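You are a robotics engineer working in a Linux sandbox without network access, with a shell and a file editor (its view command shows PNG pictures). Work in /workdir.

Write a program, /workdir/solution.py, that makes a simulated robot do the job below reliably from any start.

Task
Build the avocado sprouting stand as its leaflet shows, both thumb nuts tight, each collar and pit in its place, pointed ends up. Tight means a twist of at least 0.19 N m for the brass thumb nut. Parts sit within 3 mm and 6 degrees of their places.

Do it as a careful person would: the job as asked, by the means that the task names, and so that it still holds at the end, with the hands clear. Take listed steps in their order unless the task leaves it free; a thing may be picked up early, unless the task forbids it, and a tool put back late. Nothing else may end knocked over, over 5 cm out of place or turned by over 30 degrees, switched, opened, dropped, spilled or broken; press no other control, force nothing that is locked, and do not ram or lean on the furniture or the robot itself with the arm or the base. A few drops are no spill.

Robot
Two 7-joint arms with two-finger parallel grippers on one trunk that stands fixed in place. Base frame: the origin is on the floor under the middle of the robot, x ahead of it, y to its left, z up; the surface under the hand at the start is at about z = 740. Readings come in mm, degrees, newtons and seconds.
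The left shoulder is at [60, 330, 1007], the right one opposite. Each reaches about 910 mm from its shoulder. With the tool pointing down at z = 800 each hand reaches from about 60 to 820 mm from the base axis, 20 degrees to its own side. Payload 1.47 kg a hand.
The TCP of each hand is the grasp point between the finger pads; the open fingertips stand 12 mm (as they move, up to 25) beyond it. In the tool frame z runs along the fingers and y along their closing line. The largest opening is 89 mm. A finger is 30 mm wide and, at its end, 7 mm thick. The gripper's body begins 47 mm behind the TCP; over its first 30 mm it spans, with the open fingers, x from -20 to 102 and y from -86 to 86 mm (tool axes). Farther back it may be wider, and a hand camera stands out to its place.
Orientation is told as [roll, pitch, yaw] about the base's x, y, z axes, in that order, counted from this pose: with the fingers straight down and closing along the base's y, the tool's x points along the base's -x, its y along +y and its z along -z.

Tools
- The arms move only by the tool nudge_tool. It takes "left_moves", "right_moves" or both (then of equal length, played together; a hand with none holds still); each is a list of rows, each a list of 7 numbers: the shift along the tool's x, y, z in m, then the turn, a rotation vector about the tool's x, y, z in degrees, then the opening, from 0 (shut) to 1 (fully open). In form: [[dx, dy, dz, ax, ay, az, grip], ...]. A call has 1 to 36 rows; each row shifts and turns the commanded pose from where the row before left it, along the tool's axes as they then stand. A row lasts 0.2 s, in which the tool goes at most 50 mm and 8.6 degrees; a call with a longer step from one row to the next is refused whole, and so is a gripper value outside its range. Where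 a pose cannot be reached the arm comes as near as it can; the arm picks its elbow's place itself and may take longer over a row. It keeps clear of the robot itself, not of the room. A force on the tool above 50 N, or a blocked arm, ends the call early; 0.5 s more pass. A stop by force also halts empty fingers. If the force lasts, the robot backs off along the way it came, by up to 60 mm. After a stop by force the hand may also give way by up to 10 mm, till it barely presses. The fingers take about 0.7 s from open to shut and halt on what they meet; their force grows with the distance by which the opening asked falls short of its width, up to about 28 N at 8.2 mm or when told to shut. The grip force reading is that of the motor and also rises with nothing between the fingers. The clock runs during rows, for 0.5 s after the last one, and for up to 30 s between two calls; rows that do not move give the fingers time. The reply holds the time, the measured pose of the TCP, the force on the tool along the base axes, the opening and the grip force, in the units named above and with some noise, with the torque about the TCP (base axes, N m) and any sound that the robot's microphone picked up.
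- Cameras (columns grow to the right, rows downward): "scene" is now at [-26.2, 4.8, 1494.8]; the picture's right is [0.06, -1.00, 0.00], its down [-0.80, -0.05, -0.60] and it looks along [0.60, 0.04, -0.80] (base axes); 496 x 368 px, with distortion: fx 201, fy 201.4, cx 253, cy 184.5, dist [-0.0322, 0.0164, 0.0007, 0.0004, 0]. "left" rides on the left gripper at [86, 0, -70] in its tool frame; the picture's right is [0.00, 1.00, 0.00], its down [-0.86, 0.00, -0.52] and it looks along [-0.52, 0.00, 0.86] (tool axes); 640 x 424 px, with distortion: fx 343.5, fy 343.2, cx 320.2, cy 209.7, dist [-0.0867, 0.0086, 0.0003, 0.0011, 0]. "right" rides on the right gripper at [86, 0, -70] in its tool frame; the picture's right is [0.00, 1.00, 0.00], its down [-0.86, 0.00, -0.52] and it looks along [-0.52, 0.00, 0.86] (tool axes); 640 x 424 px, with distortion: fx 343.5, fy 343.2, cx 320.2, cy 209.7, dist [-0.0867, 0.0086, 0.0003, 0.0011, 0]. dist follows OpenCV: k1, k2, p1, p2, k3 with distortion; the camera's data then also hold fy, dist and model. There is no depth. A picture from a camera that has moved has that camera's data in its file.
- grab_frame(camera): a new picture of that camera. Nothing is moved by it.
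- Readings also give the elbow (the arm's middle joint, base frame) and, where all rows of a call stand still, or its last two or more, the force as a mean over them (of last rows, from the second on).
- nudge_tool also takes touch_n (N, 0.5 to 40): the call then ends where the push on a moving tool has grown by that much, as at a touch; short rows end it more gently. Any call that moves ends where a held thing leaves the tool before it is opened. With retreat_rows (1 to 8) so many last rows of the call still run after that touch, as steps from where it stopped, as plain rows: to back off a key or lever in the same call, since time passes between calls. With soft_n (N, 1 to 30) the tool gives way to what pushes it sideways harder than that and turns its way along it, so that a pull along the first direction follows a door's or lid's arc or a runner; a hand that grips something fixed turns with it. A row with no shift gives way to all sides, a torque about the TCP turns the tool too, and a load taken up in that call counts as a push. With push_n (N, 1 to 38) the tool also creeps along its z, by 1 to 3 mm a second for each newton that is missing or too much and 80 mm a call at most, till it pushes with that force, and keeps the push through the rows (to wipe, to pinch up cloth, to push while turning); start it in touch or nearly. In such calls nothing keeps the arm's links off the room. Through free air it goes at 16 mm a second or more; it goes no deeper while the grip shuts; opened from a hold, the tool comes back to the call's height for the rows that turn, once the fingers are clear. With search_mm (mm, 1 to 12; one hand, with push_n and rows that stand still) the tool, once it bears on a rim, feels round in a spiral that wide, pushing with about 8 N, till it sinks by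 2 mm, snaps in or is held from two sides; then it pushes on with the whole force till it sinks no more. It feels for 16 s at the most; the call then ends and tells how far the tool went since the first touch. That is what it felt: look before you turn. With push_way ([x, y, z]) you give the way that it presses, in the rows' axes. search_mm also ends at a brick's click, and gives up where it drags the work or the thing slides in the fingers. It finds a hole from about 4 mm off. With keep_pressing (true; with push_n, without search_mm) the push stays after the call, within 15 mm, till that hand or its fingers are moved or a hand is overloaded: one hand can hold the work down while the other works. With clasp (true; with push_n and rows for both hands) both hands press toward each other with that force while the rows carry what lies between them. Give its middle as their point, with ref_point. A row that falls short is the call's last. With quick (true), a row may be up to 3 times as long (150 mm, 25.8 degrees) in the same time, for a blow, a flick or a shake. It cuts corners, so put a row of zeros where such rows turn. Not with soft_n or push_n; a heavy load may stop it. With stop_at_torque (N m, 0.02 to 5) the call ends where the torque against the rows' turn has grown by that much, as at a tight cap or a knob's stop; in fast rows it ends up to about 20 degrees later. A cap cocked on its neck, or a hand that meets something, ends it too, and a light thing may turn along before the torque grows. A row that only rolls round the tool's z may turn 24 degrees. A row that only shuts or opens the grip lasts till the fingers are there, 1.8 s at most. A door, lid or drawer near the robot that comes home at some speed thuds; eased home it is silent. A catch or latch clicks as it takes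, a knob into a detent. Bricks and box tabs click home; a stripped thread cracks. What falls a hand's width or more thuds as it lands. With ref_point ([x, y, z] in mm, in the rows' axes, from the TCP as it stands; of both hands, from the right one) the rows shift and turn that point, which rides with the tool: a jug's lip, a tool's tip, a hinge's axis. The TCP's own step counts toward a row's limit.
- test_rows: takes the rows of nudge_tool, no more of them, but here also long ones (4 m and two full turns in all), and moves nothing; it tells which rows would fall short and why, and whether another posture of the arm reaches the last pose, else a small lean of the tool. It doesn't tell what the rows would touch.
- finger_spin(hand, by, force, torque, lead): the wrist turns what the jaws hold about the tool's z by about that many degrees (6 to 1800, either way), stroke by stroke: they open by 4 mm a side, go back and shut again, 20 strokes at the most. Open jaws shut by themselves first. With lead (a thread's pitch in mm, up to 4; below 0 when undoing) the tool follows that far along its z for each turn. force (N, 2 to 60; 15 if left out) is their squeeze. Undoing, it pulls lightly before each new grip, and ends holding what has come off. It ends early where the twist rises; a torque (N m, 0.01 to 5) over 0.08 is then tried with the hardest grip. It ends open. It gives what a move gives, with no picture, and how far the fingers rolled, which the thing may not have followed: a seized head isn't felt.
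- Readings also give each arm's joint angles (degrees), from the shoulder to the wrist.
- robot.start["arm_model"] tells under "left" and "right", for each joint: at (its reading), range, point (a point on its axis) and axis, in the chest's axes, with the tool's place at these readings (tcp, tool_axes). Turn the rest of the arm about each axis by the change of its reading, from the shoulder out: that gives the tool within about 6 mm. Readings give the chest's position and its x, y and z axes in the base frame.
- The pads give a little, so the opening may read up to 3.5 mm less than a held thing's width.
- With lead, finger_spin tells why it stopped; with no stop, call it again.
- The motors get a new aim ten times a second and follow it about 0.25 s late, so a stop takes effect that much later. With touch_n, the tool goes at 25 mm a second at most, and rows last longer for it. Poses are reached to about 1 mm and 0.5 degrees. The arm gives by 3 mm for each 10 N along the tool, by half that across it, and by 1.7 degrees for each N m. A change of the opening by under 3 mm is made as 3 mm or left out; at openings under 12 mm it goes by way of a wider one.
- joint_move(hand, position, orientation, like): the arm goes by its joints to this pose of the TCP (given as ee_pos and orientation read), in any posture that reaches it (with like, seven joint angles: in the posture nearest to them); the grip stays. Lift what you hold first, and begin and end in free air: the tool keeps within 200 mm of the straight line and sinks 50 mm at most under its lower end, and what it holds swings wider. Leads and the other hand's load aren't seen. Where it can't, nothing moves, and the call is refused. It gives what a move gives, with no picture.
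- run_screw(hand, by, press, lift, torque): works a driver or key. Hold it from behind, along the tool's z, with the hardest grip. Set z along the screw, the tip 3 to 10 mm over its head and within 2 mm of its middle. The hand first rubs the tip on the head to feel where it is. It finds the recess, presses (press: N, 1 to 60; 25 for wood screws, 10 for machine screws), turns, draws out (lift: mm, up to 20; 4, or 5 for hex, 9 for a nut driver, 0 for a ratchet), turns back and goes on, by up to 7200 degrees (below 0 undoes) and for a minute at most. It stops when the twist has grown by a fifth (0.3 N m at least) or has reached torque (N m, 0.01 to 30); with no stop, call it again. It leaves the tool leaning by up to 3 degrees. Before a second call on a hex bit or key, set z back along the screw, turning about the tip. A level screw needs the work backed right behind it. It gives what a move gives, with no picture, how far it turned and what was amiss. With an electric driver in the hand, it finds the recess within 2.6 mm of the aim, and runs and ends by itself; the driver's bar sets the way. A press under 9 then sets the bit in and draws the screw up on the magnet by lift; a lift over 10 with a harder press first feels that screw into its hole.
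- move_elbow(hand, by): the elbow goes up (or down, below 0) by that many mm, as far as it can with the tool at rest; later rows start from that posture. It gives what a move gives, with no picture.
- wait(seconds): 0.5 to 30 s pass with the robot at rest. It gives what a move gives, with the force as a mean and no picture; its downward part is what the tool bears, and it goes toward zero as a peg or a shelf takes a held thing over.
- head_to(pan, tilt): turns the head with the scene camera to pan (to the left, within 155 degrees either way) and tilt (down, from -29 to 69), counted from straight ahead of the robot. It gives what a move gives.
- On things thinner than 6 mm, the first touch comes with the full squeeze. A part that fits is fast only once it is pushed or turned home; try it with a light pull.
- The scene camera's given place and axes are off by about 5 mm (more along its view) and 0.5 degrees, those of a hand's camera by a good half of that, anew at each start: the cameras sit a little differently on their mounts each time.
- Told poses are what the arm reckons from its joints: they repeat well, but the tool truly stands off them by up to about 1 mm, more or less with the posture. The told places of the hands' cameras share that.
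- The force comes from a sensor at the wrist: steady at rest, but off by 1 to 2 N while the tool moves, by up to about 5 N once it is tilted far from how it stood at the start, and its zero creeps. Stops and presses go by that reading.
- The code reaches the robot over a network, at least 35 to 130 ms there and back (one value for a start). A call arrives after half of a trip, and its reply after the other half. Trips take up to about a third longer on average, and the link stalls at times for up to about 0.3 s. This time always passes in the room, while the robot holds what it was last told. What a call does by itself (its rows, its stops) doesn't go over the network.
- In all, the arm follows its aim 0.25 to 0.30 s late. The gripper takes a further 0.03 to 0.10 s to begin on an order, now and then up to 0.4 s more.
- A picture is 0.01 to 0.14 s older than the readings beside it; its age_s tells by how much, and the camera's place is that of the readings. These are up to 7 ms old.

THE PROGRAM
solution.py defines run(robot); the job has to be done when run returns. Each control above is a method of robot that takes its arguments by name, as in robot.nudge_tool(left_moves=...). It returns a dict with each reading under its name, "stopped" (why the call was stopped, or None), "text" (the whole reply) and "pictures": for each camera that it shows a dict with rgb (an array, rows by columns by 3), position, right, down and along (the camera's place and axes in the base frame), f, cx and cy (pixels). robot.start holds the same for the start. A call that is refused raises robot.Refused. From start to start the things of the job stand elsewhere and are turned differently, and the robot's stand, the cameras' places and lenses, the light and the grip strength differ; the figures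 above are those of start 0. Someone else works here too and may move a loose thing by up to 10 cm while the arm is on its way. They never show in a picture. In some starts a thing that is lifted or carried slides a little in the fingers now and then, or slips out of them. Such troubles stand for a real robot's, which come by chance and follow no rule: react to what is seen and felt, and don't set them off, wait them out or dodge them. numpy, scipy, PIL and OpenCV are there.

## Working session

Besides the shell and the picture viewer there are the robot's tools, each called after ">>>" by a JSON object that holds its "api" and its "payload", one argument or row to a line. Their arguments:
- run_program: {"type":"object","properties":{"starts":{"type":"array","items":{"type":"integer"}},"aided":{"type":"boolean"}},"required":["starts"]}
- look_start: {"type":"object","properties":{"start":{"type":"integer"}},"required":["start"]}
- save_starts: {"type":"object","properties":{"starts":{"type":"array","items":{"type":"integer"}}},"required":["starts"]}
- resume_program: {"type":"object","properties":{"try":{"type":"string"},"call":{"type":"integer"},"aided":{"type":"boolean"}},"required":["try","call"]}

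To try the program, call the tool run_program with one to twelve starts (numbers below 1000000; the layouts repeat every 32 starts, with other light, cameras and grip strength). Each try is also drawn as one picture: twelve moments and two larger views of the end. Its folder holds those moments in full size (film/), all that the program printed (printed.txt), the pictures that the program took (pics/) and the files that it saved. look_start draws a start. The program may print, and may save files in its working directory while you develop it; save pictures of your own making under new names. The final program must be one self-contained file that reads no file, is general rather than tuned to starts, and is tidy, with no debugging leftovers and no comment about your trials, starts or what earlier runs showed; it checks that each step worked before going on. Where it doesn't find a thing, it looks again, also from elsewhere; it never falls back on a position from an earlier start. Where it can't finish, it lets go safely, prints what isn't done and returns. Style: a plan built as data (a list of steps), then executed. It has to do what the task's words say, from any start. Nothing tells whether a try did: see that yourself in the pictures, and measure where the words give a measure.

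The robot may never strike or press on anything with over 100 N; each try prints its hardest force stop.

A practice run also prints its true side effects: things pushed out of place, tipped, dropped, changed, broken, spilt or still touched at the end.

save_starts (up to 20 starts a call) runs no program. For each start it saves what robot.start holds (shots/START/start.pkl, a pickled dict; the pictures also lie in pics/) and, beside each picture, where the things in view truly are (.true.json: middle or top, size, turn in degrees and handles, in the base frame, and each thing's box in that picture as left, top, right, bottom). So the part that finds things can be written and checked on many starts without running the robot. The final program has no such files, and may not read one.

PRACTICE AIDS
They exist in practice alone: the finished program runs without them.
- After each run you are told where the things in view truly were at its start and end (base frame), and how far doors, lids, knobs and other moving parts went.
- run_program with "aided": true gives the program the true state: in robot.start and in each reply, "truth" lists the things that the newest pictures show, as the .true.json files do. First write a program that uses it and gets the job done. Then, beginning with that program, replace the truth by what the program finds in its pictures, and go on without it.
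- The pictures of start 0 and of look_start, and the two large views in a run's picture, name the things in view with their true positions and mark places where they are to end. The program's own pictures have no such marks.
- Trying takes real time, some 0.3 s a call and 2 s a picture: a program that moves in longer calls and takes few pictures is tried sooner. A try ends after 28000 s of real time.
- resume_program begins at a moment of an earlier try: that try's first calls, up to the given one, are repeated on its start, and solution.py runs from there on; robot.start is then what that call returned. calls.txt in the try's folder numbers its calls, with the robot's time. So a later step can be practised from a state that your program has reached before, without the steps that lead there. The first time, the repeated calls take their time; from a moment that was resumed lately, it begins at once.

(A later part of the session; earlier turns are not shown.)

```bash
cd /workdir && wc -l src/* dev/*
```

```text
    12 src/00_head.py
    39 src/05_sizes.py
   116 src/10_geometry.py
   243 src/20_picture.py
    52 src/25_colour.py
   195 src/30_models.py
    47 src/35_calibration.py
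   232 src/40_finding.py
   166 src/50_hand.py
   199 src/60_scene.py
   329 src/70_planning.py
   192 src/75_looking.py
   296 src/80_building.py
    50 src/90_plan.py
    30 dev/basic.py
     9 dev/build.sh
    48 dev/cal.pkl
    30 dev/cam.py
    45 dev/collect.py
    18 dev/crop.py
     3 dev/ed.py
    45 dev/env.py
    12 dev/holds.py
     3 dev/lg.sh
     7 dev/mk_scenes.py
    15 dev/mont.py
    16 dev/moves.py
     9 dev/resume.py
    16 dev/show.py
    14 dev/side.py
    22 dev/sum.py
     9 dev/t_base.py
    17 dev/t_cal.py
    31 dev/t_cal2.py
    12 dev/t_cal3.py
     6 dev/t_cal4.py
    29 dev/t_colour.py
    16 dev/t_egg.py
    24 dev/t_find.py
    22 dev/t_fing.py
    23 dev/t_fing2.py
    10 dev/t_fit.py
    17 dev/t_geo.py
     7 dev/t_h2.py
    11 dev/t_held.py
    12 dev/t_hold.py
    13 dev/t_lay.py
    26 dev/t_leaf.py
    12 dev/t_map.py
    14 dev/t_meas.py
    18 dev/t_miss.py
     8 dev/t_nut.py
    11 dev/t_pin.py
     9 dev/t_pine.py
    63 dev/t_plan.py
     7 dev/t_side.py
    14 dev/t_sit.py
    18 dev/t_stem.py
    26 dev/t_stock.py
    17 dev/t_survey.py
    11 dev/t_tilt.py
    14 dev/t_tone.py
    14 dev/t_v.py
    27 dev/t_why.py
    96 dev/tail.py
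     8 dev/truth.py
    12 dev/x_end.py
    20 dev/x_insert.py
     5 dev/x_leafy.py
     6 dev/x_pits.py
  3225 total
```

```bash
cd /workdir && cat src/00_head* src/05_sizes* src/10_geometry* src/20_picture* src/25_colour*
```

```text
"""Build the avocado sprouting stand as its leaflet shows."""

import contextlib
import functools
import itertools
import math

import cv2
import numpy as np
from scipy import ndimage
from scipy.optimize import least_squares
from scipy.spatial.transform import Rotation
# ---------------------------------------------------------------- sizes (mm)
# Each part's frame stands at the middle of its foot, with z along its height.

TABLE = 740.0
BASE_HEIGHT = 22.0
POST_X = 130.0
VASE_X = 78.0
STAKE_SPOT = (39.0, 21.0)
TENON = 15.0
POST_SHOULDER = 73.0
POST_HEIGHT = 92.0
RAIL_THICKNESS = 9.0
RAIL_Z = BASE_HEIGHT - TENON + POST_SHOULDER
RAIL_TOP = RAIL_Z + RAIL_THICKNESS
VASE_Z = 16.0
VASE_HEIGHT = 100.0
BORE = 23.75
SPIGOT = 8.0
COLLAR_HEIGHT = 18.0
COLLAR_Z = VASE_Z + VASE_HEIGHT - SPIGOT
PIT_Z = COLLAR_Z + 4.5
PIT_BELLY = 17.0
PIT_PROFILE = ((-0.4, 3), (0.7, 6.6), (2.9, 10.5), (6, 13.8), (10, 16.3), (14, 17.4), (17, 17.6), (21, 17.2), (26, 15.7),
               (31, 13.1), (36, 9.4), (40, 5.3), (42.7, 1.5))
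STAKE_Z = 6.0
STAKE_LENGTH = 200.0
NUT_TORQUE = 0.25
THREAD = 6.0
PIT_DROP = 1.5
TURNING_ROOM = 10.0
SHOVE = 40.0
HOLDER_FLOOR = 5.0
RACK_SEATS = {"bare": (-10.0, 0.0, 47.0), "sprouted": (50.0, 0.0, 47.0), "stake": (86.0, 0.0, 12.0)}

FULL_OPENING = 88.8
ARM_SPAN = 648.9
WRIST_BACK = 246.8
WRIST_ASIDE = 76.0
CAMERA_SEAT = np.array([86.0, 0.0, -70.0])
# ---------------------------------------------------------------- geometry

TOOL_DOWN = np.diag([-1.0, 1.0, -1.0])
UP = np.array([0.0, 0.0, 1.0])


class Trouble(Exception):
    """A step did not work out."""


def unit(v):
    return v / np.maximum(np.linalg.norm(v, axis=-1, keepdims=True), 1e-9)


def wrap(angle, period=360.0):
    return (angle + period / 2) % period - period / 2


def heading(v):
    return math.degrees(math.atan2(v[1], v[0]))


def compass(yaw):
    return np.array([math.cos(math.radians(yaw)), math.sin(math.radians(yaw)), 0.0])


def angle_between(a, b):
    return math.degrees(math.acos(np.clip(unit(a) @ unit(b), -1.0, 1.0)))


def rotation(vector):
    """The rotation matrix of a rotation vector in degrees."""
    return cv2.Rodrigues(np.radians(np.array(vector, float)))[0]


def rotation_vector(matrix):
    return Rotation.from_matrix(matrix).as_rotvec(degrees=True)


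def swing(a, b):
    """The smallest rotation that takes direction a to direction b."""
    axis = np.cross(a, b)
    return rotation(unit(axis) * math.degrees(math.atan2(np.linalg.norm(axis), np.dot(a, b))))


def frame(position=(0, 0, 0), turn=None):
    pose = np.eye(4)
    pose[:3, 3] = position
    if turn is not None:
        pose[:3, :3] = turn
    return pose


def flat(x, y, z, yaw=0.0):
    return frame((x, y, z), rotation((0, 0, yaw)))


def offset(six):
    """A pose from a shift (mm) and a rotation vector (degrees)."""
    return frame(six[:3], rotation(six[3:]))


def as_six(pose):
    return np.r_[pose[:3, 3], rotation_vector(pose[:3, :3])]


def inverse(pose):
    return frame(-pose[:3, :3].T @ pose[:3, 3], pose[:3, :3].T)


def moved(pose, points):
    return np.asarray(points, float) @ pose[:3, :3].T + pose[:3, 3]


def shifted(pose, by):
    return frame(pose[:3, 3] + by, pose[:3, :3])


def gap(a, b):
    """The level distance between two poses."""
    return float(np.linalg.norm(a[:2, 3] - b[:2, 3]))


def tilt(pose):
    return angle_between(pose[:3, 2], UP)


def tool_turn(yaw, pitch=0.0, roll=0.0):
    """A tool orientation. A positive pitch lifts the camera's side and aims the fingers that way."""
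    return rotation((0, 0, yaw)) @ rotation((roll, pitch, 0)) @ TOOL_DOWN


def tool_angles(turn):
    """The yaw, pitch and roll that tool_turn takes."""
    yaw = heading((swing(turn[:, 2], -UP) @ turn @ TOOL_DOWN)[:, 0])
    roll, pitch, _ = rotation_vector(rotation((0, 0, -yaw)) @ turn @ TOOL_DOWN)
    return np.array([yaw, pitch, roll])


def ring(radius, z, centre=(0.0, 0.0), count=32):
    a = np.arange(count) * 2 * np.pi / count
    return np.c_[centre[0] + radius * np.cos(a), centre[1] + radius * np.sin(a), np.full(count, float(z))]


def rectangle(half_x, half_y, z, centre=(0.0, 0.0)):
    return np.array([[centre[0] + i * half_x, centre[1] + j * half_y, z]
                     for i, j in ((1, -1), (1, 1), (-1, 1), (-1, -1))], float)


def lattice(xs, ys, zs, spacing=1e9):
    """Points over the surface of a box; by default its corners."""
    axes = [np.linspace(lo, hi, max(2, int(math.ceil(abs(hi - lo) / spacing)) + 1)) for lo, hi in (xs, ys, zs)]
    points = np.stack(np.meshgrid(*axes, indexing="ij"), -1)
    outer = np.ones(points.shape[:3], bool)
    outer[1:-1, 1:-1, 1:-1] = False
    return points[outer]
# ---------------------------------------------------------------- pictures and edge fitting


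class Picture:
    """One camera frame. Its pose follows the latest calibration: the camera's shift and turn on its mount, then the arm's offset."""

    def __init__(self, data, mount, tool=None, opening=0.0):
        self.rgb = np.asarray(data["rgb"])
        u, _, vt = np.linalg.svd(np.array([data["right"], data["down"], data["along"]], float).T)
        self.told = frame(data["position"], u @ vt)
        self.focal = np.array([data["f"], data.get("fy", data["f"])], float)
        self.centre = np.array([data["cx"], data["cy"]], float)
        self.distortion = np.array(data.get("dist", np.zeros(5)), float)
        self.mount, self.told_tool, self.opening = mount, tool, opening
        self.smooth = cv2.GaussianBlur(self.rgb.astype(np.float32), (0, 0), 0.6)
        self.cache = {}

    @property
    def pose(self):
        return self.mounted(self.mount)

    def mounted(self, mount):
        return shifted(self.told @ offset(mount[:6]), mount[6:])

    @property
    def tool(self):
        return shifted(self.told_tool, self.mount[6:])

    @property
    def eye(self):
        return self.pose[:3, 3]

    def pixels(self, points, pose=None):
        pose = self.pose if pose is None else pose
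        q = (np.asarray(points, float) - pose[:3, 3]) @ pose[:3, :3]
        depth = np.maximum(q[..., 2], 1.0)
        x, y = q[..., 0] / depth, q[..., 1] / depth
        k1, k2, p1, p2, k3 = self.distortion
        r2 = np.minimum(x * x + y * y, 3.0)
        gain = 1 + r2 * (k1 + r2 * (k2 + r2 * k3))
        bent = np.stack([x * gain + 2 * p1 * x * y + p2 * (r2 + 2 * x * x),
                         y * gain + p1 * (r2 + 2 * y * y) + 2 * p2 * x * y], -1)
        return bent * self.focal + self.centre

    def rays(self, pixels):
        pixels = np.asarray(pixels, float)
        plain = cv2.undistortPointsIter(((pixels - self.centre) / self.focal).reshape(-1, 1, 2), np.eye(3),
                                        self.distortion, None, None, (3, 30, 1e-7)).reshape(-1, 2)
        return unit(np.c_[plain, np.ones(len(plain))] @ self.pose[:3, :3].T).reshape(pixels.shape[:-1] + (3,))

    def on_level(self, pixels, z):
        rays = self.rays(pixels)
        return self.eye + rays * ((z - self.eye[2]) / np.minimum(rays[..., 2], -0.02))[..., None]

    def sample(self, image, pixels, outside=0.0):
        pixels = np.clip(pixels, -1e4, 1e4).astype(np.float32)
        if not pixels.size:
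            return np.zeros(pixels.shape[:-1] + image.shape[2:], np.float32)
        grid = pixels if pixels.ndim == 3 else pixels.reshape(1, -1, 2)
        values = cv2.remap(image, grid[..., 0], grid[..., 1], cv2.INTER_LINEAR, borderValue=outside)
        return values.reshape(pixels.shape[:-1] + image.shape[2:])

    def cover(self, pieces, grow=0):
        """The mask of what convex pieces, given by their corner points, cover."""
        mask = np.zeros(self.rgb.shape[:2], np.uint8)
        pose = self.pose
        for points in pieces:
            points = points[(points - pose[:3, 3]) @ pose[:3, 2] > 12]
            if len(points) > 2:
                corners = np.clip(self.pixels(points, pose), -3000, 3000) * 16
                cv2.fillConvexPoly(mask, cv2.convexHull(corners.astype(np.int32)), 1, shift=4)
        return cv2.dilate(mask, np.ones((2 * grow + 1,) * 2, np.uint8)) > 0

    @property
    def clear(self):
        """1 where neither the fingers nor the picture's border are in the way."""
        if "clear" not in self.cache:
            mask = np.zeros(self.rgb.shape[:2], np.float32)
            mask[3:-3, 3:-3] = 1
            mask[self.cover([moved(self.tool, p) for p in finger_pieces(self.opening)], 4)] = 0
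            self.cache["clear"] = mask
        return self.cache["clear"]

    def layer(self, name):
        if name not in self.cache:
            self.cache[name] = LAYERS[name](self).astype(np.float32)
        return self.cache[name]


class Edges:
    """Points on a model's edges (in its own frame), their directions, and the layer that is high to their left."""

    def __init__(self, points, tangents, layer):
        self.points, self.tangents, self.layer = points, tangents, layer

    def where(self, keep):
        return Edges(self.points[keep], self.tangents[keep], self.layer)


def loop_edges(corners, layer, spacing=2.0, trim=0.0, inward=True):
    """Edges along a closed loop that runs anticlockwise as the camera sees it."""
    corners = corners if inward else corners[::-1]
    points, tangents = [], []
    for a, b in zip(corners, np.roll(corners, -1, 0)):
        length = np.linalg.norm(b - a)
        if length > 2 * trim + 1e-6:
            count = max(1, int((length - 2 * trim) / spacing))
            along = trim + (np.arange(count) + 0.5) / count * (length - 2 * trim)
            points.append(a + np.outer(along / length, b - a))
            tangents.append(np.tile((b - a) / length, (count, 1)))
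    if not points:
        return Edges(np.zeros((0, 3)), np.zeros((0, 3)), layer)
    return Edges(np.vstack(points), np.vstack(tangents), layer)


def outline_edges(picture, pose, pieces, spacing=2.0):
    """The silhouette of a body made of convex pieces, each given as (corner points, layer)."""
    to_camera = inverse(picture.pose) @ pose

    def plain(points):
        q = moved(to_camera, points)
        return (1000 * q[:, :2] / np.maximum(q[:, 2:], 1.0)).astype(np.float32)

    hulls = [points[cv2.convexHull(plain(points), clockwise=True, returnPoints=False)[:, 0]] for points, _ in pieces]
    result = []
    for index, (hull, (_, layer)) in enumerate(zip(hulls, pieces)):
        if layer is None:
            continue
        edges = loop_edges(hull, layer, spacing)
        keep = np.ones(len(edges.points), bool)
        for other in hulls[:index] + hulls[index + 1:]:
            a = plain(other)
            along = unit(np.roll(a, -1, 0) - a)
            apart = plain(edges.points)[:, None] - a
            keep &= (along[:, 0] * apart[..., 1] - along[:, 1] * apart[..., 0]).max(1) > 5
        result.append(edges.where(keep))
    return result


class Scan:
    """How much it looks like an edge, step by step across each point of a model's edges in one picture."""

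    def __init__(self, picture, pose, edge_sets, reach, clear=None):
        self.picture = picture
        self.steps = np.arange(-reach - 3.0, reach + 3.01, 0.5)
        self.points = np.vstack([np.zeros((0, 3))] + [edges.points for edges in edge_sets])
        tangents = np.vstack([np.zeros((0, 3))] + [edges.tangents for edges in edge_sets])
        layers = np.array([edges.layer for edges in edge_sets for _ in edges.points], str)
        self.at = picture.pixels(moved(pose, self.points))
        along = unit(picture.pixels(moved(pose, self.points + 0.2 * tangents)) - self.at)
        self.normals = np.c_[-along[:, 1], along[:, 0]]
        lines = self.at[:, None] + self.steps[:, None] * self.normals[:, None]
        free = picture.sample(picture.clear if clear is None else clear, lines) > 0.99
        self.usable = ndimage.minimum_filter1d(free, 9, axis=1) & (np.abs(self.steps) <= reach)
        self.usable &= self.usable[:, [len(self.steps) // 2]]
        colours = picture.sample(picture.smooth, lines)
        self.slope = np.linalg.norm(ndimage.gaussian_filter1d(colours, 1.2, 1, 1), axis=2)
        contrast = np.linalg.norm(ndimage.gaussian_filter1d(np.log(colours + 15), 1.2, 1, 1), axis=2)
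        ridge = np.maximum(contrast - 0.8 * ndimage.uniform_filter1d(contrast, 13, axis=1), 0)
        self.sharp = self.usable * ridge / (ridge + 0.015)
        self.fall = self.sharp.copy()
        for layer in set(layers) - {"any"}:
            values = picture.sample(picture.layer(layer), lines[layers == layer])
            self.fall[layers == layer] = -7 * ndimage.gaussian_filter1d(values, 2.0, 1, 1) * self.usable[layers == layer]

    def shifts(self, pose, camera=None):
        """How far across its edge each point lies at another pose."""
        return np.sum((self.picture.pixels(moved(pose, self.points), camera) - self.at) * self.normals, 1)


class Matches(Scan):
    """Where a model's edge points were found in one picture: where their layer falls or, by_sharpness, at any sharp change."""

    def __init__(self, picture, pose, edge_sets, reach, clear=None, by_sharpness=False):
        super().__init__(picture, pose, edge_sets, reach, clear)
        self.offered = int(self.usable.any(1).sum())
        evidence = self.sharp if by_sharpness else self.fall
        rows, columns = np.arange(len(self.at)), np.arange(len(self.steps))
        best = np.argmax(np.minimum(evidence, 1.0 + 0.1 * evidence) * (1 - 0.3 * (self.steps / reach) ** 2), 1)
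        peak = np.clip(np.argmax(self.slope * (np.abs(columns - best[:, None]) <= 2), 1), 1, len(columns) - 2)
        before, top, after = (self.slope[rows, peak + k] for k in (-1, 0, 1))
        found = self.steps[peak] + 0.5 * np.clip(0.5 * (after - before) / np.maximum(2 * top - before - after, 1e-6), -1, 1)
        weights = ramp(evidence[rows, best], *((0.2, 0.8) if by_sharpness else (0.1, 0.5)))
        self.points, self.at, self.normals, self.found, self.weights = (
            values[weights > 0] for values in (self.points, self.at, self.normals, found, weights))

    def residuals(self, pose, scale, camera=None):
        """Robust residuals: far misses count for little."""
        misses = self.shifts(pose, camera) - self.found
        return np.sign(misses) * np.sqrt(self.weights * np.log1p((misses / scale) ** 2)) * scale

    def support(self, pose):
        return float(np.sum((np.abs(self.shifts(pose) - self.found) < 1.2) * np.minimum(2 * self.weights, 1)))


class Fit:
    """A pose, place(x), to be fitted to pictures, with x expected within spread of zero."""

    def __init__(self, pictures, edges_of, place, spread, masks=None):
        self.views = list(zip(pictures, masks or [None] * len(pictures)))
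        self.edges_of, self.place, self.spread = edges_of, place, np.asarray(spread, float)
        self.x = np.zeros(len(spread))
        self.agreement = 0.0

    @property
    def pose(self):
        return self.place(self.x)

    def follow(self, reaches, by_sharpness=False):
        """Draw the edges to the nearest matches, within ever fewer pixels."""
        for reach in reaches:
            pose = self.pose
            matches = [Matches(p, pose, self.edges_of(p, pose), reach, mask, by_sharpness) for p, mask in self.views]

            def residuals(x):
                trial = self.place(x)
                return np.concatenate([m.residuals(trial, max(0.6, reach / 4)) for m in matches] + [x / self.spread])

            self.x = least_squares(residuals, self.x, x_scale=self.spread, max_nfev=12).x
        self.agreement = sum(m.support(self.pose) for m in matches) / max(sum(m.offered for m in matches), 25)
        return self

    def explore(self, reach, share):
        """Try very many poses within a share of the spread and go to the one that has most edges on its side."""
        pose, dice = self.pose, np.random.default_rng(0)
        scans = [Scan(p, pose, self.edges_of(p, pose), reach, mask) for p, mask in self.views]
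        used = np.concatenate([scan.usable.any(1) for scan in scans])
        evidence = np.vstack([scan.sharp * (0.6 + 0.4 * np.clip(scan.fall, -1, 1)) for scan in scans])[used]
        rates = np.array([np.concatenate([scan.shifts(self.place(self.x + 0.05 * step)) for scan in scans])[used] / 0.05
                          for step in np.diag(self.spread)], np.float32)
        rows, middle = np.arange(len(evidence)), evidence.shape[1] // 2
        best, scatter = np.zeros((1, len(self.x))), share
        for blur in (4.0, 2.5, 1.5, 0.8):
            trials = np.vstack([best, best[dice.integers(len(best), size=2500)] + scatter * dice.normal(size=(2500, len(self.x)))])
            columns = np.clip(2 * trials.astype(np.float32) @ rates + (middle + 0.5), 0, 2 * middle).astype(int)
            scores = (ndimage.gaussian_filter1d(evidence, blur, 1)[rows, columns].sum(1) * math.sqrt(1 + blur * blur / 4)
                      - 0.004 * len(rows) * np.sum((trials + self.x / self.spread) ** 2, 1))
            best, scatter = trials[np.argsort(-scores)[:40]], scatter / 3
        self.x = self.x + best[0] * self.spread
        return self

    def pin_down(self, reach=24):
        return self.explore(reach, 1.0).explore(8, 0.25).follow((1.5, 1.5), by_sharpness=True)
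# ---------------------------------------------------------------- colours


def ramp(values, zero, one):
    return np.clip((values - zero) / (one - zero), 0.0, 1.0)


def tone(picture):
    """Redness, blueness and lightness (all logarithmic), counted from the table top's colour in this picture."""
    logs = np.log(picture.smooth + 8)
    values = np.dstack([logs[..., 0] - logs[..., 1], logs[..., 2] - logs[..., 1], logs[..., 1]])
    rows, columns = np.mgrid[2:values.shape[0]:5, 2:values.shape[1]:5]
    spots = picture.on_level(np.dstack([columns, rows]), TABLE)
    some = cv2.blur(values, (3, 3))[rows, columns]
    grey = ((np.abs(some[..., :2] - (-0.01, -0.04)).max(2) < 0.14) & (picture.clear[rows, columns] > 0)
            & (some[..., 2] > math.log(55)) & (some[..., 2] < math.log(240)))
    near = grey & (spots[..., 0] > 240) & (spots[..., 0] < 800) & (np.abs(spots[..., 1]) < 560)
    some = some[near if near.sum() > 150 else grey]
    if len(some) < 20:
        return values - (-0.01, -0.04, 5.0)
    counts, reds, blues = np.histogram2d(some[:, 0], some[:, 1], 50, [[-0.25, 0.25]] * 2)
    i, j = np.unravel_index(ndimage.gaussian_filter(counts, 1.5).argmax(), counts.shape)
    return values - np.median(some[np.hypot(some[:, 0] - reds[i] - 0.005, some[:, 1] - blues[j] - 0.005) < 0.04], 0)


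def by_tone(rule):
    return lambda picture: rule(*cv2.split(picture.layer("tone")))


LAYERS = {
    "tone": tone,
    "dark": by_tone(lambda red, blue, light: -1.5 * light),
    "black": by_tone(lambda red, blue, light: ramp(light, -0.5, -1.1)),
    "warm": by_tone(lambda red, blue, light: ramp(red, 0.02, 0.2)),
    "walnut": by_tone(lambda red, blue, light: ramp(red, 0.06, 0.18) * ramp(blue + 0.9 * red, -0.14, -0.05)
                      * ramp(light, 0.25, 0.0)),
    "pine": by_tone(lambda red, blue, light: ramp(blue, -0.12, -0.24) * ramp(blue, -0.7, -0.55)
                    * ramp(blue + 1.3 * red, 0.03, -0.04) * ramp(red, -0.02, 0.04)),
    "paper": by_tone(lambda red, blue, light: cv2.morphologyEx(ramp(light, 0.08, 0.32) * ramp(blue, -0.25, -0.15),
                                                               cv2.MORPH_CLOSE, np.ones((5, 5)))),
    "table": by_tone(lambda red, blue, light: ramp(np.hypot(red, 0.6 * blue), 0.1, 0.06) * ramp(light, -0.7, -0.5)),
    "brass": by_tone(lambda red, blue, light: ramp(blue, -0.35, -0.7) * ramp(red, -0.05, 0.03) * ramp(red, 0.58, 0.45)),
    "yellow": by_tone(lambda red, blue, light: ramp(blue, -0.35, -0.65) * ramp(red, -0.05, 0.03) * ramp(red, 0.58, 0.45)),
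    "teal": by_tone(lambda red, blue, light: ramp(red, -0.15, -0.42) * ramp(blue, -0.3, -0.15)),
    "white": by_tone(lambda red, blue, light: ramp(light, -0.05, 0.3) * ramp(np.hypot(red - 0.02, blue + 0.03), 0.17, 0.09)),
    "glass": by_tone(lambda red, blue, light: ramp(-red - 0.6 * blue, 0.005, 0.08) * ramp(-red - 0.6 * blue, 0.35, 0.25)
                     * ramp(red, 0.06, 0.02)),
    "pit": by_tone(lambda red, blue, light: ramp(red, 0.2, 0.34) * ramp(blue, -0.22, -0.34) * ramp(blue, -0.75, -0.6)),
    "stem": by_tone(lambda red, blue, light: ramp(red, 0.12, 0.04) * ramp(blue, -0.08, -0.3) * ramp(light, 0.1, -0.15)),
    "root": by_tone(lambda red, blue, light: ramp(blue, -0.06, -0.16) * ramp(light, -0.4, -0.1) * ramp(red, 0.2, 0.14)),
    "bamboo": by_tone(lambda red, blue, light: ramp(blue, -0.15, -0.5)),
}
```

```bash
cd /workdir && cat src/30_models* src/35_calibration* 
```

```text
# ---------------------------------------------------------------- shapes


def finger_reach(opening):
    """How far the fingertips stand beyond the TCP; they swing forward on their links as they close."""
    return math.sqrt(55.0 ** 2 - (opening / 2 - 8.9) ** 2) - 30.0


def finger_pieces(opening, spacing=1e9):
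    """The fingers as convex pieces in the tool's frame."""
    tip, inner = finger_reach(opening) - 1.5, opening / 2
    pieces = [lattice((-15, 15), (inner, inner + 7), (tip - 38, tip), spacing),
              lattice((-12, 12), (inner + 7, inner + 13), (tip - 40, tip - 10), spacing),
              lattice((-15, 15), (inner + 3, inner + 20), (tip - 54, tip - 35), spacing),
              lattice((-10, 10), (inner + 16, inner + 34), (tip - 66, tip - 44), 2 * spacing),
              lattice((-9, 9), (inner + 30, inner + 46), (tip - 84, tip - 56), 2 * spacing)]
    return pieces + [p * (1, -1, 1) for p in pieces]


GRIPPER_BODY = np.vstack([lattice((-21, 28), (-52, 52), (-80, -47), 14), lattice((-38, 38), (-52, 52), (-160, -80), 25),
                          lattice((-58, -33), (-20, 20), (-120, -82), 14), lattice((74, 110), (-16, 16), (-100, -62), 14),
                          lattice((38, 74), (-6, 6), (-122, -92), 16)]
                         + [ring(46, z, count=12) for z in (-180, -210, -240, -270)])


@functools.lru_cache(maxsize=None)
def gripper_cloud(opening):
    return np.vstack(finger_pieces(opening, 8) + [GRIPPER_BODY])


def drum(radius, low, high, centre=(0.0, 0.0)):
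    return np.vstack([ring(radius, low, centre), ring(radius, high, centre)])


def block(half_x, half_y, low, high, centre=(0.0, 0.0)):
    return np.vstack([rectangle(half_x, half_y, low, centre), rectangle(half_x, half_y, high, centre)])


class Solid:
    """An upright cylinder (one half size) or box (two) that the grippers keep clear of."""

    def __init__(self, halves, low, high, seat=np.eye(4)):
        self.halves = np.atleast_1d(np.array(halves, float))
        self.half_height = (high - low) / 2
        self.seat = seat @ frame((0, 0, (low + high) / 2))
        self.corners = moved(self.seat, block(self.halves[0], self.halves[-1], -self.half_height, self.half_height))

    def distance(self, points, pose):
        return float(self.distances(points, pose).min())

    def distances(self, points, pose):
        """How far each point is from this solid; below zero if inside."""
        q = np.abs(moved(inverse(pose @ self.seat), points))
        sides = np.linalg.norm(q[:, :2], axis=1, keepdims=True) if len(self.halves) == 1 else q[:, :2]
        beyond = np.c_[sides - self.halves, q[:, 2] - self.half_height]
        return np.linalg.norm(np.maximum(beyond, 0), axis=1) + np.minimum(beyond.max(1), 0)

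    def cloud(self, spacing=14):
        h = self.half_height
        if len(self.halves) == 2:
            return moved(self.seat, lattice(*[(-half, half) for half in self.halves], (-h, h), spacing))
        rings = [ring(self.halves[0], z, count=4 + int(self.halves[0] / 2)) for z in np.linspace(-h, h, 2 + int(h / 8))]
        return moved(self.seat, np.vstack(rings))


def creases(half_x, half_y, low, high):
    """The twelve edges of a box."""
    foot, top = rectangle(half_x, half_y, low), rectangle(half_x, half_y, high)
    return [loop_edges(foot, "any", 3.0), loop_edges(top, "any", 3.0)] + [
        loop_edges(np.array(ends), "any", 6.0) for ends in zip(foot, top)]


def circle(radius, z, centre=(0.0, 0.0)):
    return loop_edges(ring(radius, z, centre, 72 if radius > 8 else 24), "any", 5.0)


class Kind:
    """What a sort of thing looks like and how it is held.

    pieces: its convex pieces, each with the colour layer that shows it (or None).
    solids: the room that it takes up. foliage: the room that its leaves may take up.
    slices: (height, half sizes) of level cuts through it, to find it by.
    lines: its creases and rims.
    rims: outlines of dark holes in its upper face. bores: (radius, from, to, centre) of holes to see through.
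    width: its width between the pads. low: the height on it that the fingers reach down to.
    sides: in how many turns about its axis it is the same (0 if round).
    """

    def __init__(self, pieces, solids, slices=(), lines=(), rims=(), bores=(), width=0.0, low=0.0, sides=0, spacing=1.5,
                 layer=None, foliage=()):
        self.pieces, self.slices, self.lines, self.rims, self.bores = pieces, slices, lines, rims, bores
        self.solids = [*solids, *foliage]
        self.width, self.low, self.sides, self.spacing = width, low, sides, spacing
        self.layer = layer or pieces[0][1]
        self.height = max(points[:, 2].max() for points, _ in pieces)
        self.core, self.cloud = (np.vstack([solid.cloud() for solid in group]) for group in (solids, self.solids))
        self.middle = PIT_BELLY if self.layer == "pit" else (pieces[0][0][:, 2].min() + pieces[0][0][:, 2].max()) / 2

    @property
    def stands(self):
        """Whether it stands safely on the bare table."""
        return self.layer != "pit" and self.height < 3 * self.width

    def lying(self):
        """Its pose on its side, pointing along x, with its middle over the origin."""
        return frame((-self.middle, 0, self.width / 2), rotation((0, 90, 0)))

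    def reversed(self, pose):
        """The pose with the thing turned end for end in the same room."""
        return pose @ frame((0, 0, 2 * self.middle), rotation((0, 180, 0)))

    def shape(self, pose):
        return [moved(pose, points) for points, _ in self.pieces]

    def outline(self, picture, pose):
        edges = outline_edges(picture, pose, self.pieces, self.spacing)
        eye = moved(inverse(pose), picture.eye)
        for corners in self.rims:
            if eye[2] > corners[0, 2] + 15:
                edges.append(loop_edges(corners, "dark", 1.0, 1.5 if len(corners) == 4 else 0.0))
        for radius, low, high, centre in self.bores:
            bore = loop_edges(ring(radius, high, centre, 48), self.layer, 4.0, inward=False)
            wall_in_view = np.sum((bore.points[:, :2] - centre) * (eye - bore.points)[:, :2], 1) < 0
            bore.points[wall_in_view, 2] = low
            through = bore.points + (eye - bore.points) * ((low + high - 2 * bore.points[:, 2:]) / (eye[2] - bore.points[:, 2:]))
            edges.append(bore.where(np.linalg.norm(through[:, :2] - centre, axis=1) < radius))
        return edges

    def all_edges(self, picture, pose):
        """Its outline, with the creases and rims that it does not hide itself."""
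        edges, eye = self.outline(picture, pose), moved(inverse(pose), picture.eye)
        for line in self.lines:
            sight = line.points + np.geomspace(2, 120, 16)[:, None, None] * unit(eye - line.points)
            depths = np.min([solid.distances(sight.reshape(-1, 3), np.eye(4)) for solid in self.solids], 0)
            edges.append(line.where((depths.reshape(sight.shape[:2]) > -0.5).all(0) | (self.layer == "glass")))
        return edges


def collar_kind(colour):
    return Kind([(drum(28, SPIGOT, COLLAR_HEIGHT), colour), (drum(19.5, 0, SPIGOT), None)],
                [Solid(28, SPIGOT, COLLAR_HEIGHT), Solid(19.5, 0, SPIGOT)], [(15, 27)],
                [circle(28, COLLAR_HEIGHT), circle(28, SPIGOT), circle(22, COLLAR_HEIGHT), circle(19.5, 0), circle(11, 0)],
                width=56, low=3.5)


def pit_kind(root, stem, leaves):
    """Root and shoot grow crooked, so only their nearer halves count as its outline."""
    pieces = [(np.vstack([ring(radius, z, count=24) for z, radius in PIT_PROFILE]), "pit")]
    solids = [Solid(12, 0, 6), Solid(17.5, 6, 27), Solid(12, 27, 43)]
    if stem:
        pieces += [(drum(2, -root / 2, 0), "root"), (drum(1.8, 43, 43 + stem / 2), "stem"),
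                   (drum(2, -root, -root / 2), None), (drum(1.8, 43 + stem / 2, 43 + stem), None)]
        solids += [Solid(4, -root, 0), Solid(4, 43, 43 + stem)]
    if leaves:
        pieces.append((drum(leaves / 2, 43 + stem, 58 + stem), None))
    return Kind(pieces, solids, [(PIT_BELLY, 16)], width=35, foliage=[Solid(leaves, 43 + stem, 63 + stem)] if leaves else [])


def board_kind(half_x, half_y, height, layer="pine", circles=(), **more):
    return Kind([(block(half_x, half_y, 0, height), layer)], [Solid((half_x, half_y), 0, height)], [(height, (half_x, half_y))],
                creases(half_x, half_y, 0, height) + [circle(radius, height, centre) for radius, centre in circles],
                **{"sides": 2, "spacing": 3.0, **more})


VASE_HOLES = [(BORE, (x, 0)) for x in (-VASE_X, 0, VASE_X)]
LEAFLET_FACE = frame((0, -10, 0), rotation((-28, 0, 0)))
LEAFLET = Kind([(moved(LEAFLET_FACE, block(210, 0.5, 0, 297)), "paper")],
               [Solid((210, 4), 0, 297, LEAFLET_FACE), Solid((140, 70), 0, 100, frame((0, 115, 0)))],
               [(0, (210, 10))], sides=1, spacing=6.0)
REST = board_kind(141, 39, 6)
REST.solids += [Solid((5, 39), 6, 17.5, frame((x, 0, 0))) for x in (-110, 110)]
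HOLDER = board_kind(48, 20, 20)
RACK = board_kind(100, 25.5, 52, width=51, low=40)
BASE = board_kind(147, 42, BASE_HEIGHT, "walnut", VASE_HOLES, width=84, low=3, sides=1,
                  rims=[rectangle(7.25, 7.25, BASE_HEIGHT, (x, 0)) for x in (-POST_X, POST_X)]
                  + [ring(3.5, BASE_HEIGHT, STAKE_SPOT, 16)])
RAIL = board_kind(145, 30, RAIL_THICKNESS, "walnut", VASE_HOLES + [(3.5, at) for at in (STAKE_SPOT, (-POST_X, 0), (POST_X, 0))],
                  width=60, low=1.5, sides=1, bores=[(radius, 0, RAIL_THICKNESS, centre) for radius, centre in VASE_HOLES])
STAND = Kind([*BASE.pieces, (block(145, 30, RAIL_Z, RAIL_TOP), "walnut")], [*BASE.solids, Solid((145, 30), RAIL_Z, RAIL_TOP)],
             BASE.slices, BASE.lines + [Edges(line.points + RAIL_Z * UP, line.tangents, "any") for line in RAIL.lines[:-2]],
             bores=[(radius, RAIL_Z, RAIL_TOP, centre) for radius, centre in VASE_HOLES], sides=1, spacing=3.0)
STAND_ROOM = Solid((147, 36), 0, RAIL_TOP)
POST = Kind([(block(9.8, 9.8, TENON, POST_SHOULDER), "dark"), (block(6.8, 6.8, 1, TENON), "any"),
             (drum(3, POST_SHOULDER, POST_HEIGHT), "any")],
            [Solid((7, 7), 0, TENON), Solid((10, 10), TENON, POST_SHOULDER), Solid(3, POST_SHOULDER, POST_HEIGHT)],
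            [(30, 10), (50, 10), (68, 10)], creases(9.8, 9.8, TENON, POST_SHOULDER), width=20, low=48, sides=4, layer="walnut")
NUT = Kind([(np.vstack([drum(12, 3.8, 14.6), ring(11, 16)]), "brass"), (drum(7.3, 0, 4), None)], [Solid(12, 3.8, 16), Solid(7.3, 0, 4)],
           [(12, 12)], [circle(11, 16), circle(3.5, 0)], width=24, low=3.5)
VASE = Kind([(drum(23, 0, VASE_HEIGHT), "glass")], [Solid(23, 0, VASE_HEIGHT)], [(5, 22), (50, 22), (97, 22)],
            [circle(23, VASE_HEIGHT)], width=46, low=78, spacing=2.5)
STAKE = Kind([(drum(3, 0, STAKE_LENGTH), "bamboo")], [Solid(3, 0, STAKE_LENGTH)], [], [circle(3, 0), circle(3, STAKE_LENGTH)],
             width=6, low=176, spacing=2.5)
COLLARS = {colour: collar_kind(colour) for colour in ("white", "teal", "yellow")}
PITS = {"bare": pit_kind(0, 0, 0), "sprouted": pit_kind(26, 24, 0), "leafy": pit_kind(39, 58, 23)}
STOCK = {POST: 2, RAIL: 1, NUT: 2, VASE: 3, STAKE: 1, **dict.fromkeys([*COLLARS.values(), *PITS.values()], 1)}
# ---------------------------------------------------------------- calibration


def fingertip_edges(opening):
    """The edges of the open fingers that a hand's camera sees against the table."""
    tip = finger_reach(opening) - 1.8
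    share = np.linspace(0, 1, 12)[:, None]
    edges = []
    for side in (1, -1):
        y = side * opening / 2
        for ends in (((-14.1, y, tip - 22), (-14.1, y, tip - 4)), ((-10, y, tip), (11, y, tip)),
                     ((15, y + side * 1.5, tip), (15, y + side * 5, tip))):
            a, b = np.array(ends[::-side], float)
            edges.append(Edges(a + share * (b - a), np.tile(unit(b - a), (len(share), 1)), "black"))
    return edges


def calibrate(pictures, mounts, base):
    """Fit both hands' mounts to their own fingers and to the stand's base. Gives the base's pose and the share of edges that agree."""
    everywhere = np.ones(pictures[0].rgb.shape[:2], np.float32)
    sides = [int(picture.mount is mounts[1]) for picture in pictures]
    spread = np.r_[np.tile([3, 3, 6, 0.4, 0.4, 0.4, 1, 1, 1.5], 2), 10, 10, 3, np.full(3 * len(pictures), 0.3)]
    x = np.r_[mounts[0], mounts[1], np.zeros(len(spread) - 18)]

    def bases(y):
        return [shifted(base @ flat(y[18], y[19], 0, y[20]), slack) for slack in y[21:].reshape(-1, 3)]

    for finger_range, base_range in ((30, 0), (12, 12), (6, 6), (3, 3), (2, 2)):
        fingers = [Matches(p, p.tool, fingertip_edges(p.opening), finger_range, everywhere) for p in pictures]
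        boards = [Matches(p, pose, BASE.outline(p, pose) if base_range else [], max(base_range, 1))
                  for p, pose in zip(pictures, bases(x))]

        def residuals(y):
            terms = [y / spread]
            for picture, side, finger, board, pose in zip(pictures, sides, fingers, boards, bases(y)):
                mount = y[9 * side:9 * side + 9]
                camera = picture.mounted(mount)
                terms.append(0.7 * finger.residuals(shifted(picture.told_tool, mount[6:]), max(1.0, finger_range / 3), camera))
                terms.append(board.residuals(pose, max(0.5, base_range / 4), camera))
            return np.concatenate(terms)

        x = least_squares(residuals, x, x_scale=spread, max_nfev=8).x
        mounts[0][:], mounts[1][:] = x[:9], x[9:18]
        for picture in pictures:
            picture.cache.pop("clear", None)
    agreement = sum(m.support(pose) for m, pose in zip(boards, bases(x))) / max(sum(m.offered for m in boards), 100)
    return base @ flat(x[18], x[19], 0, x[20]), agreement
```

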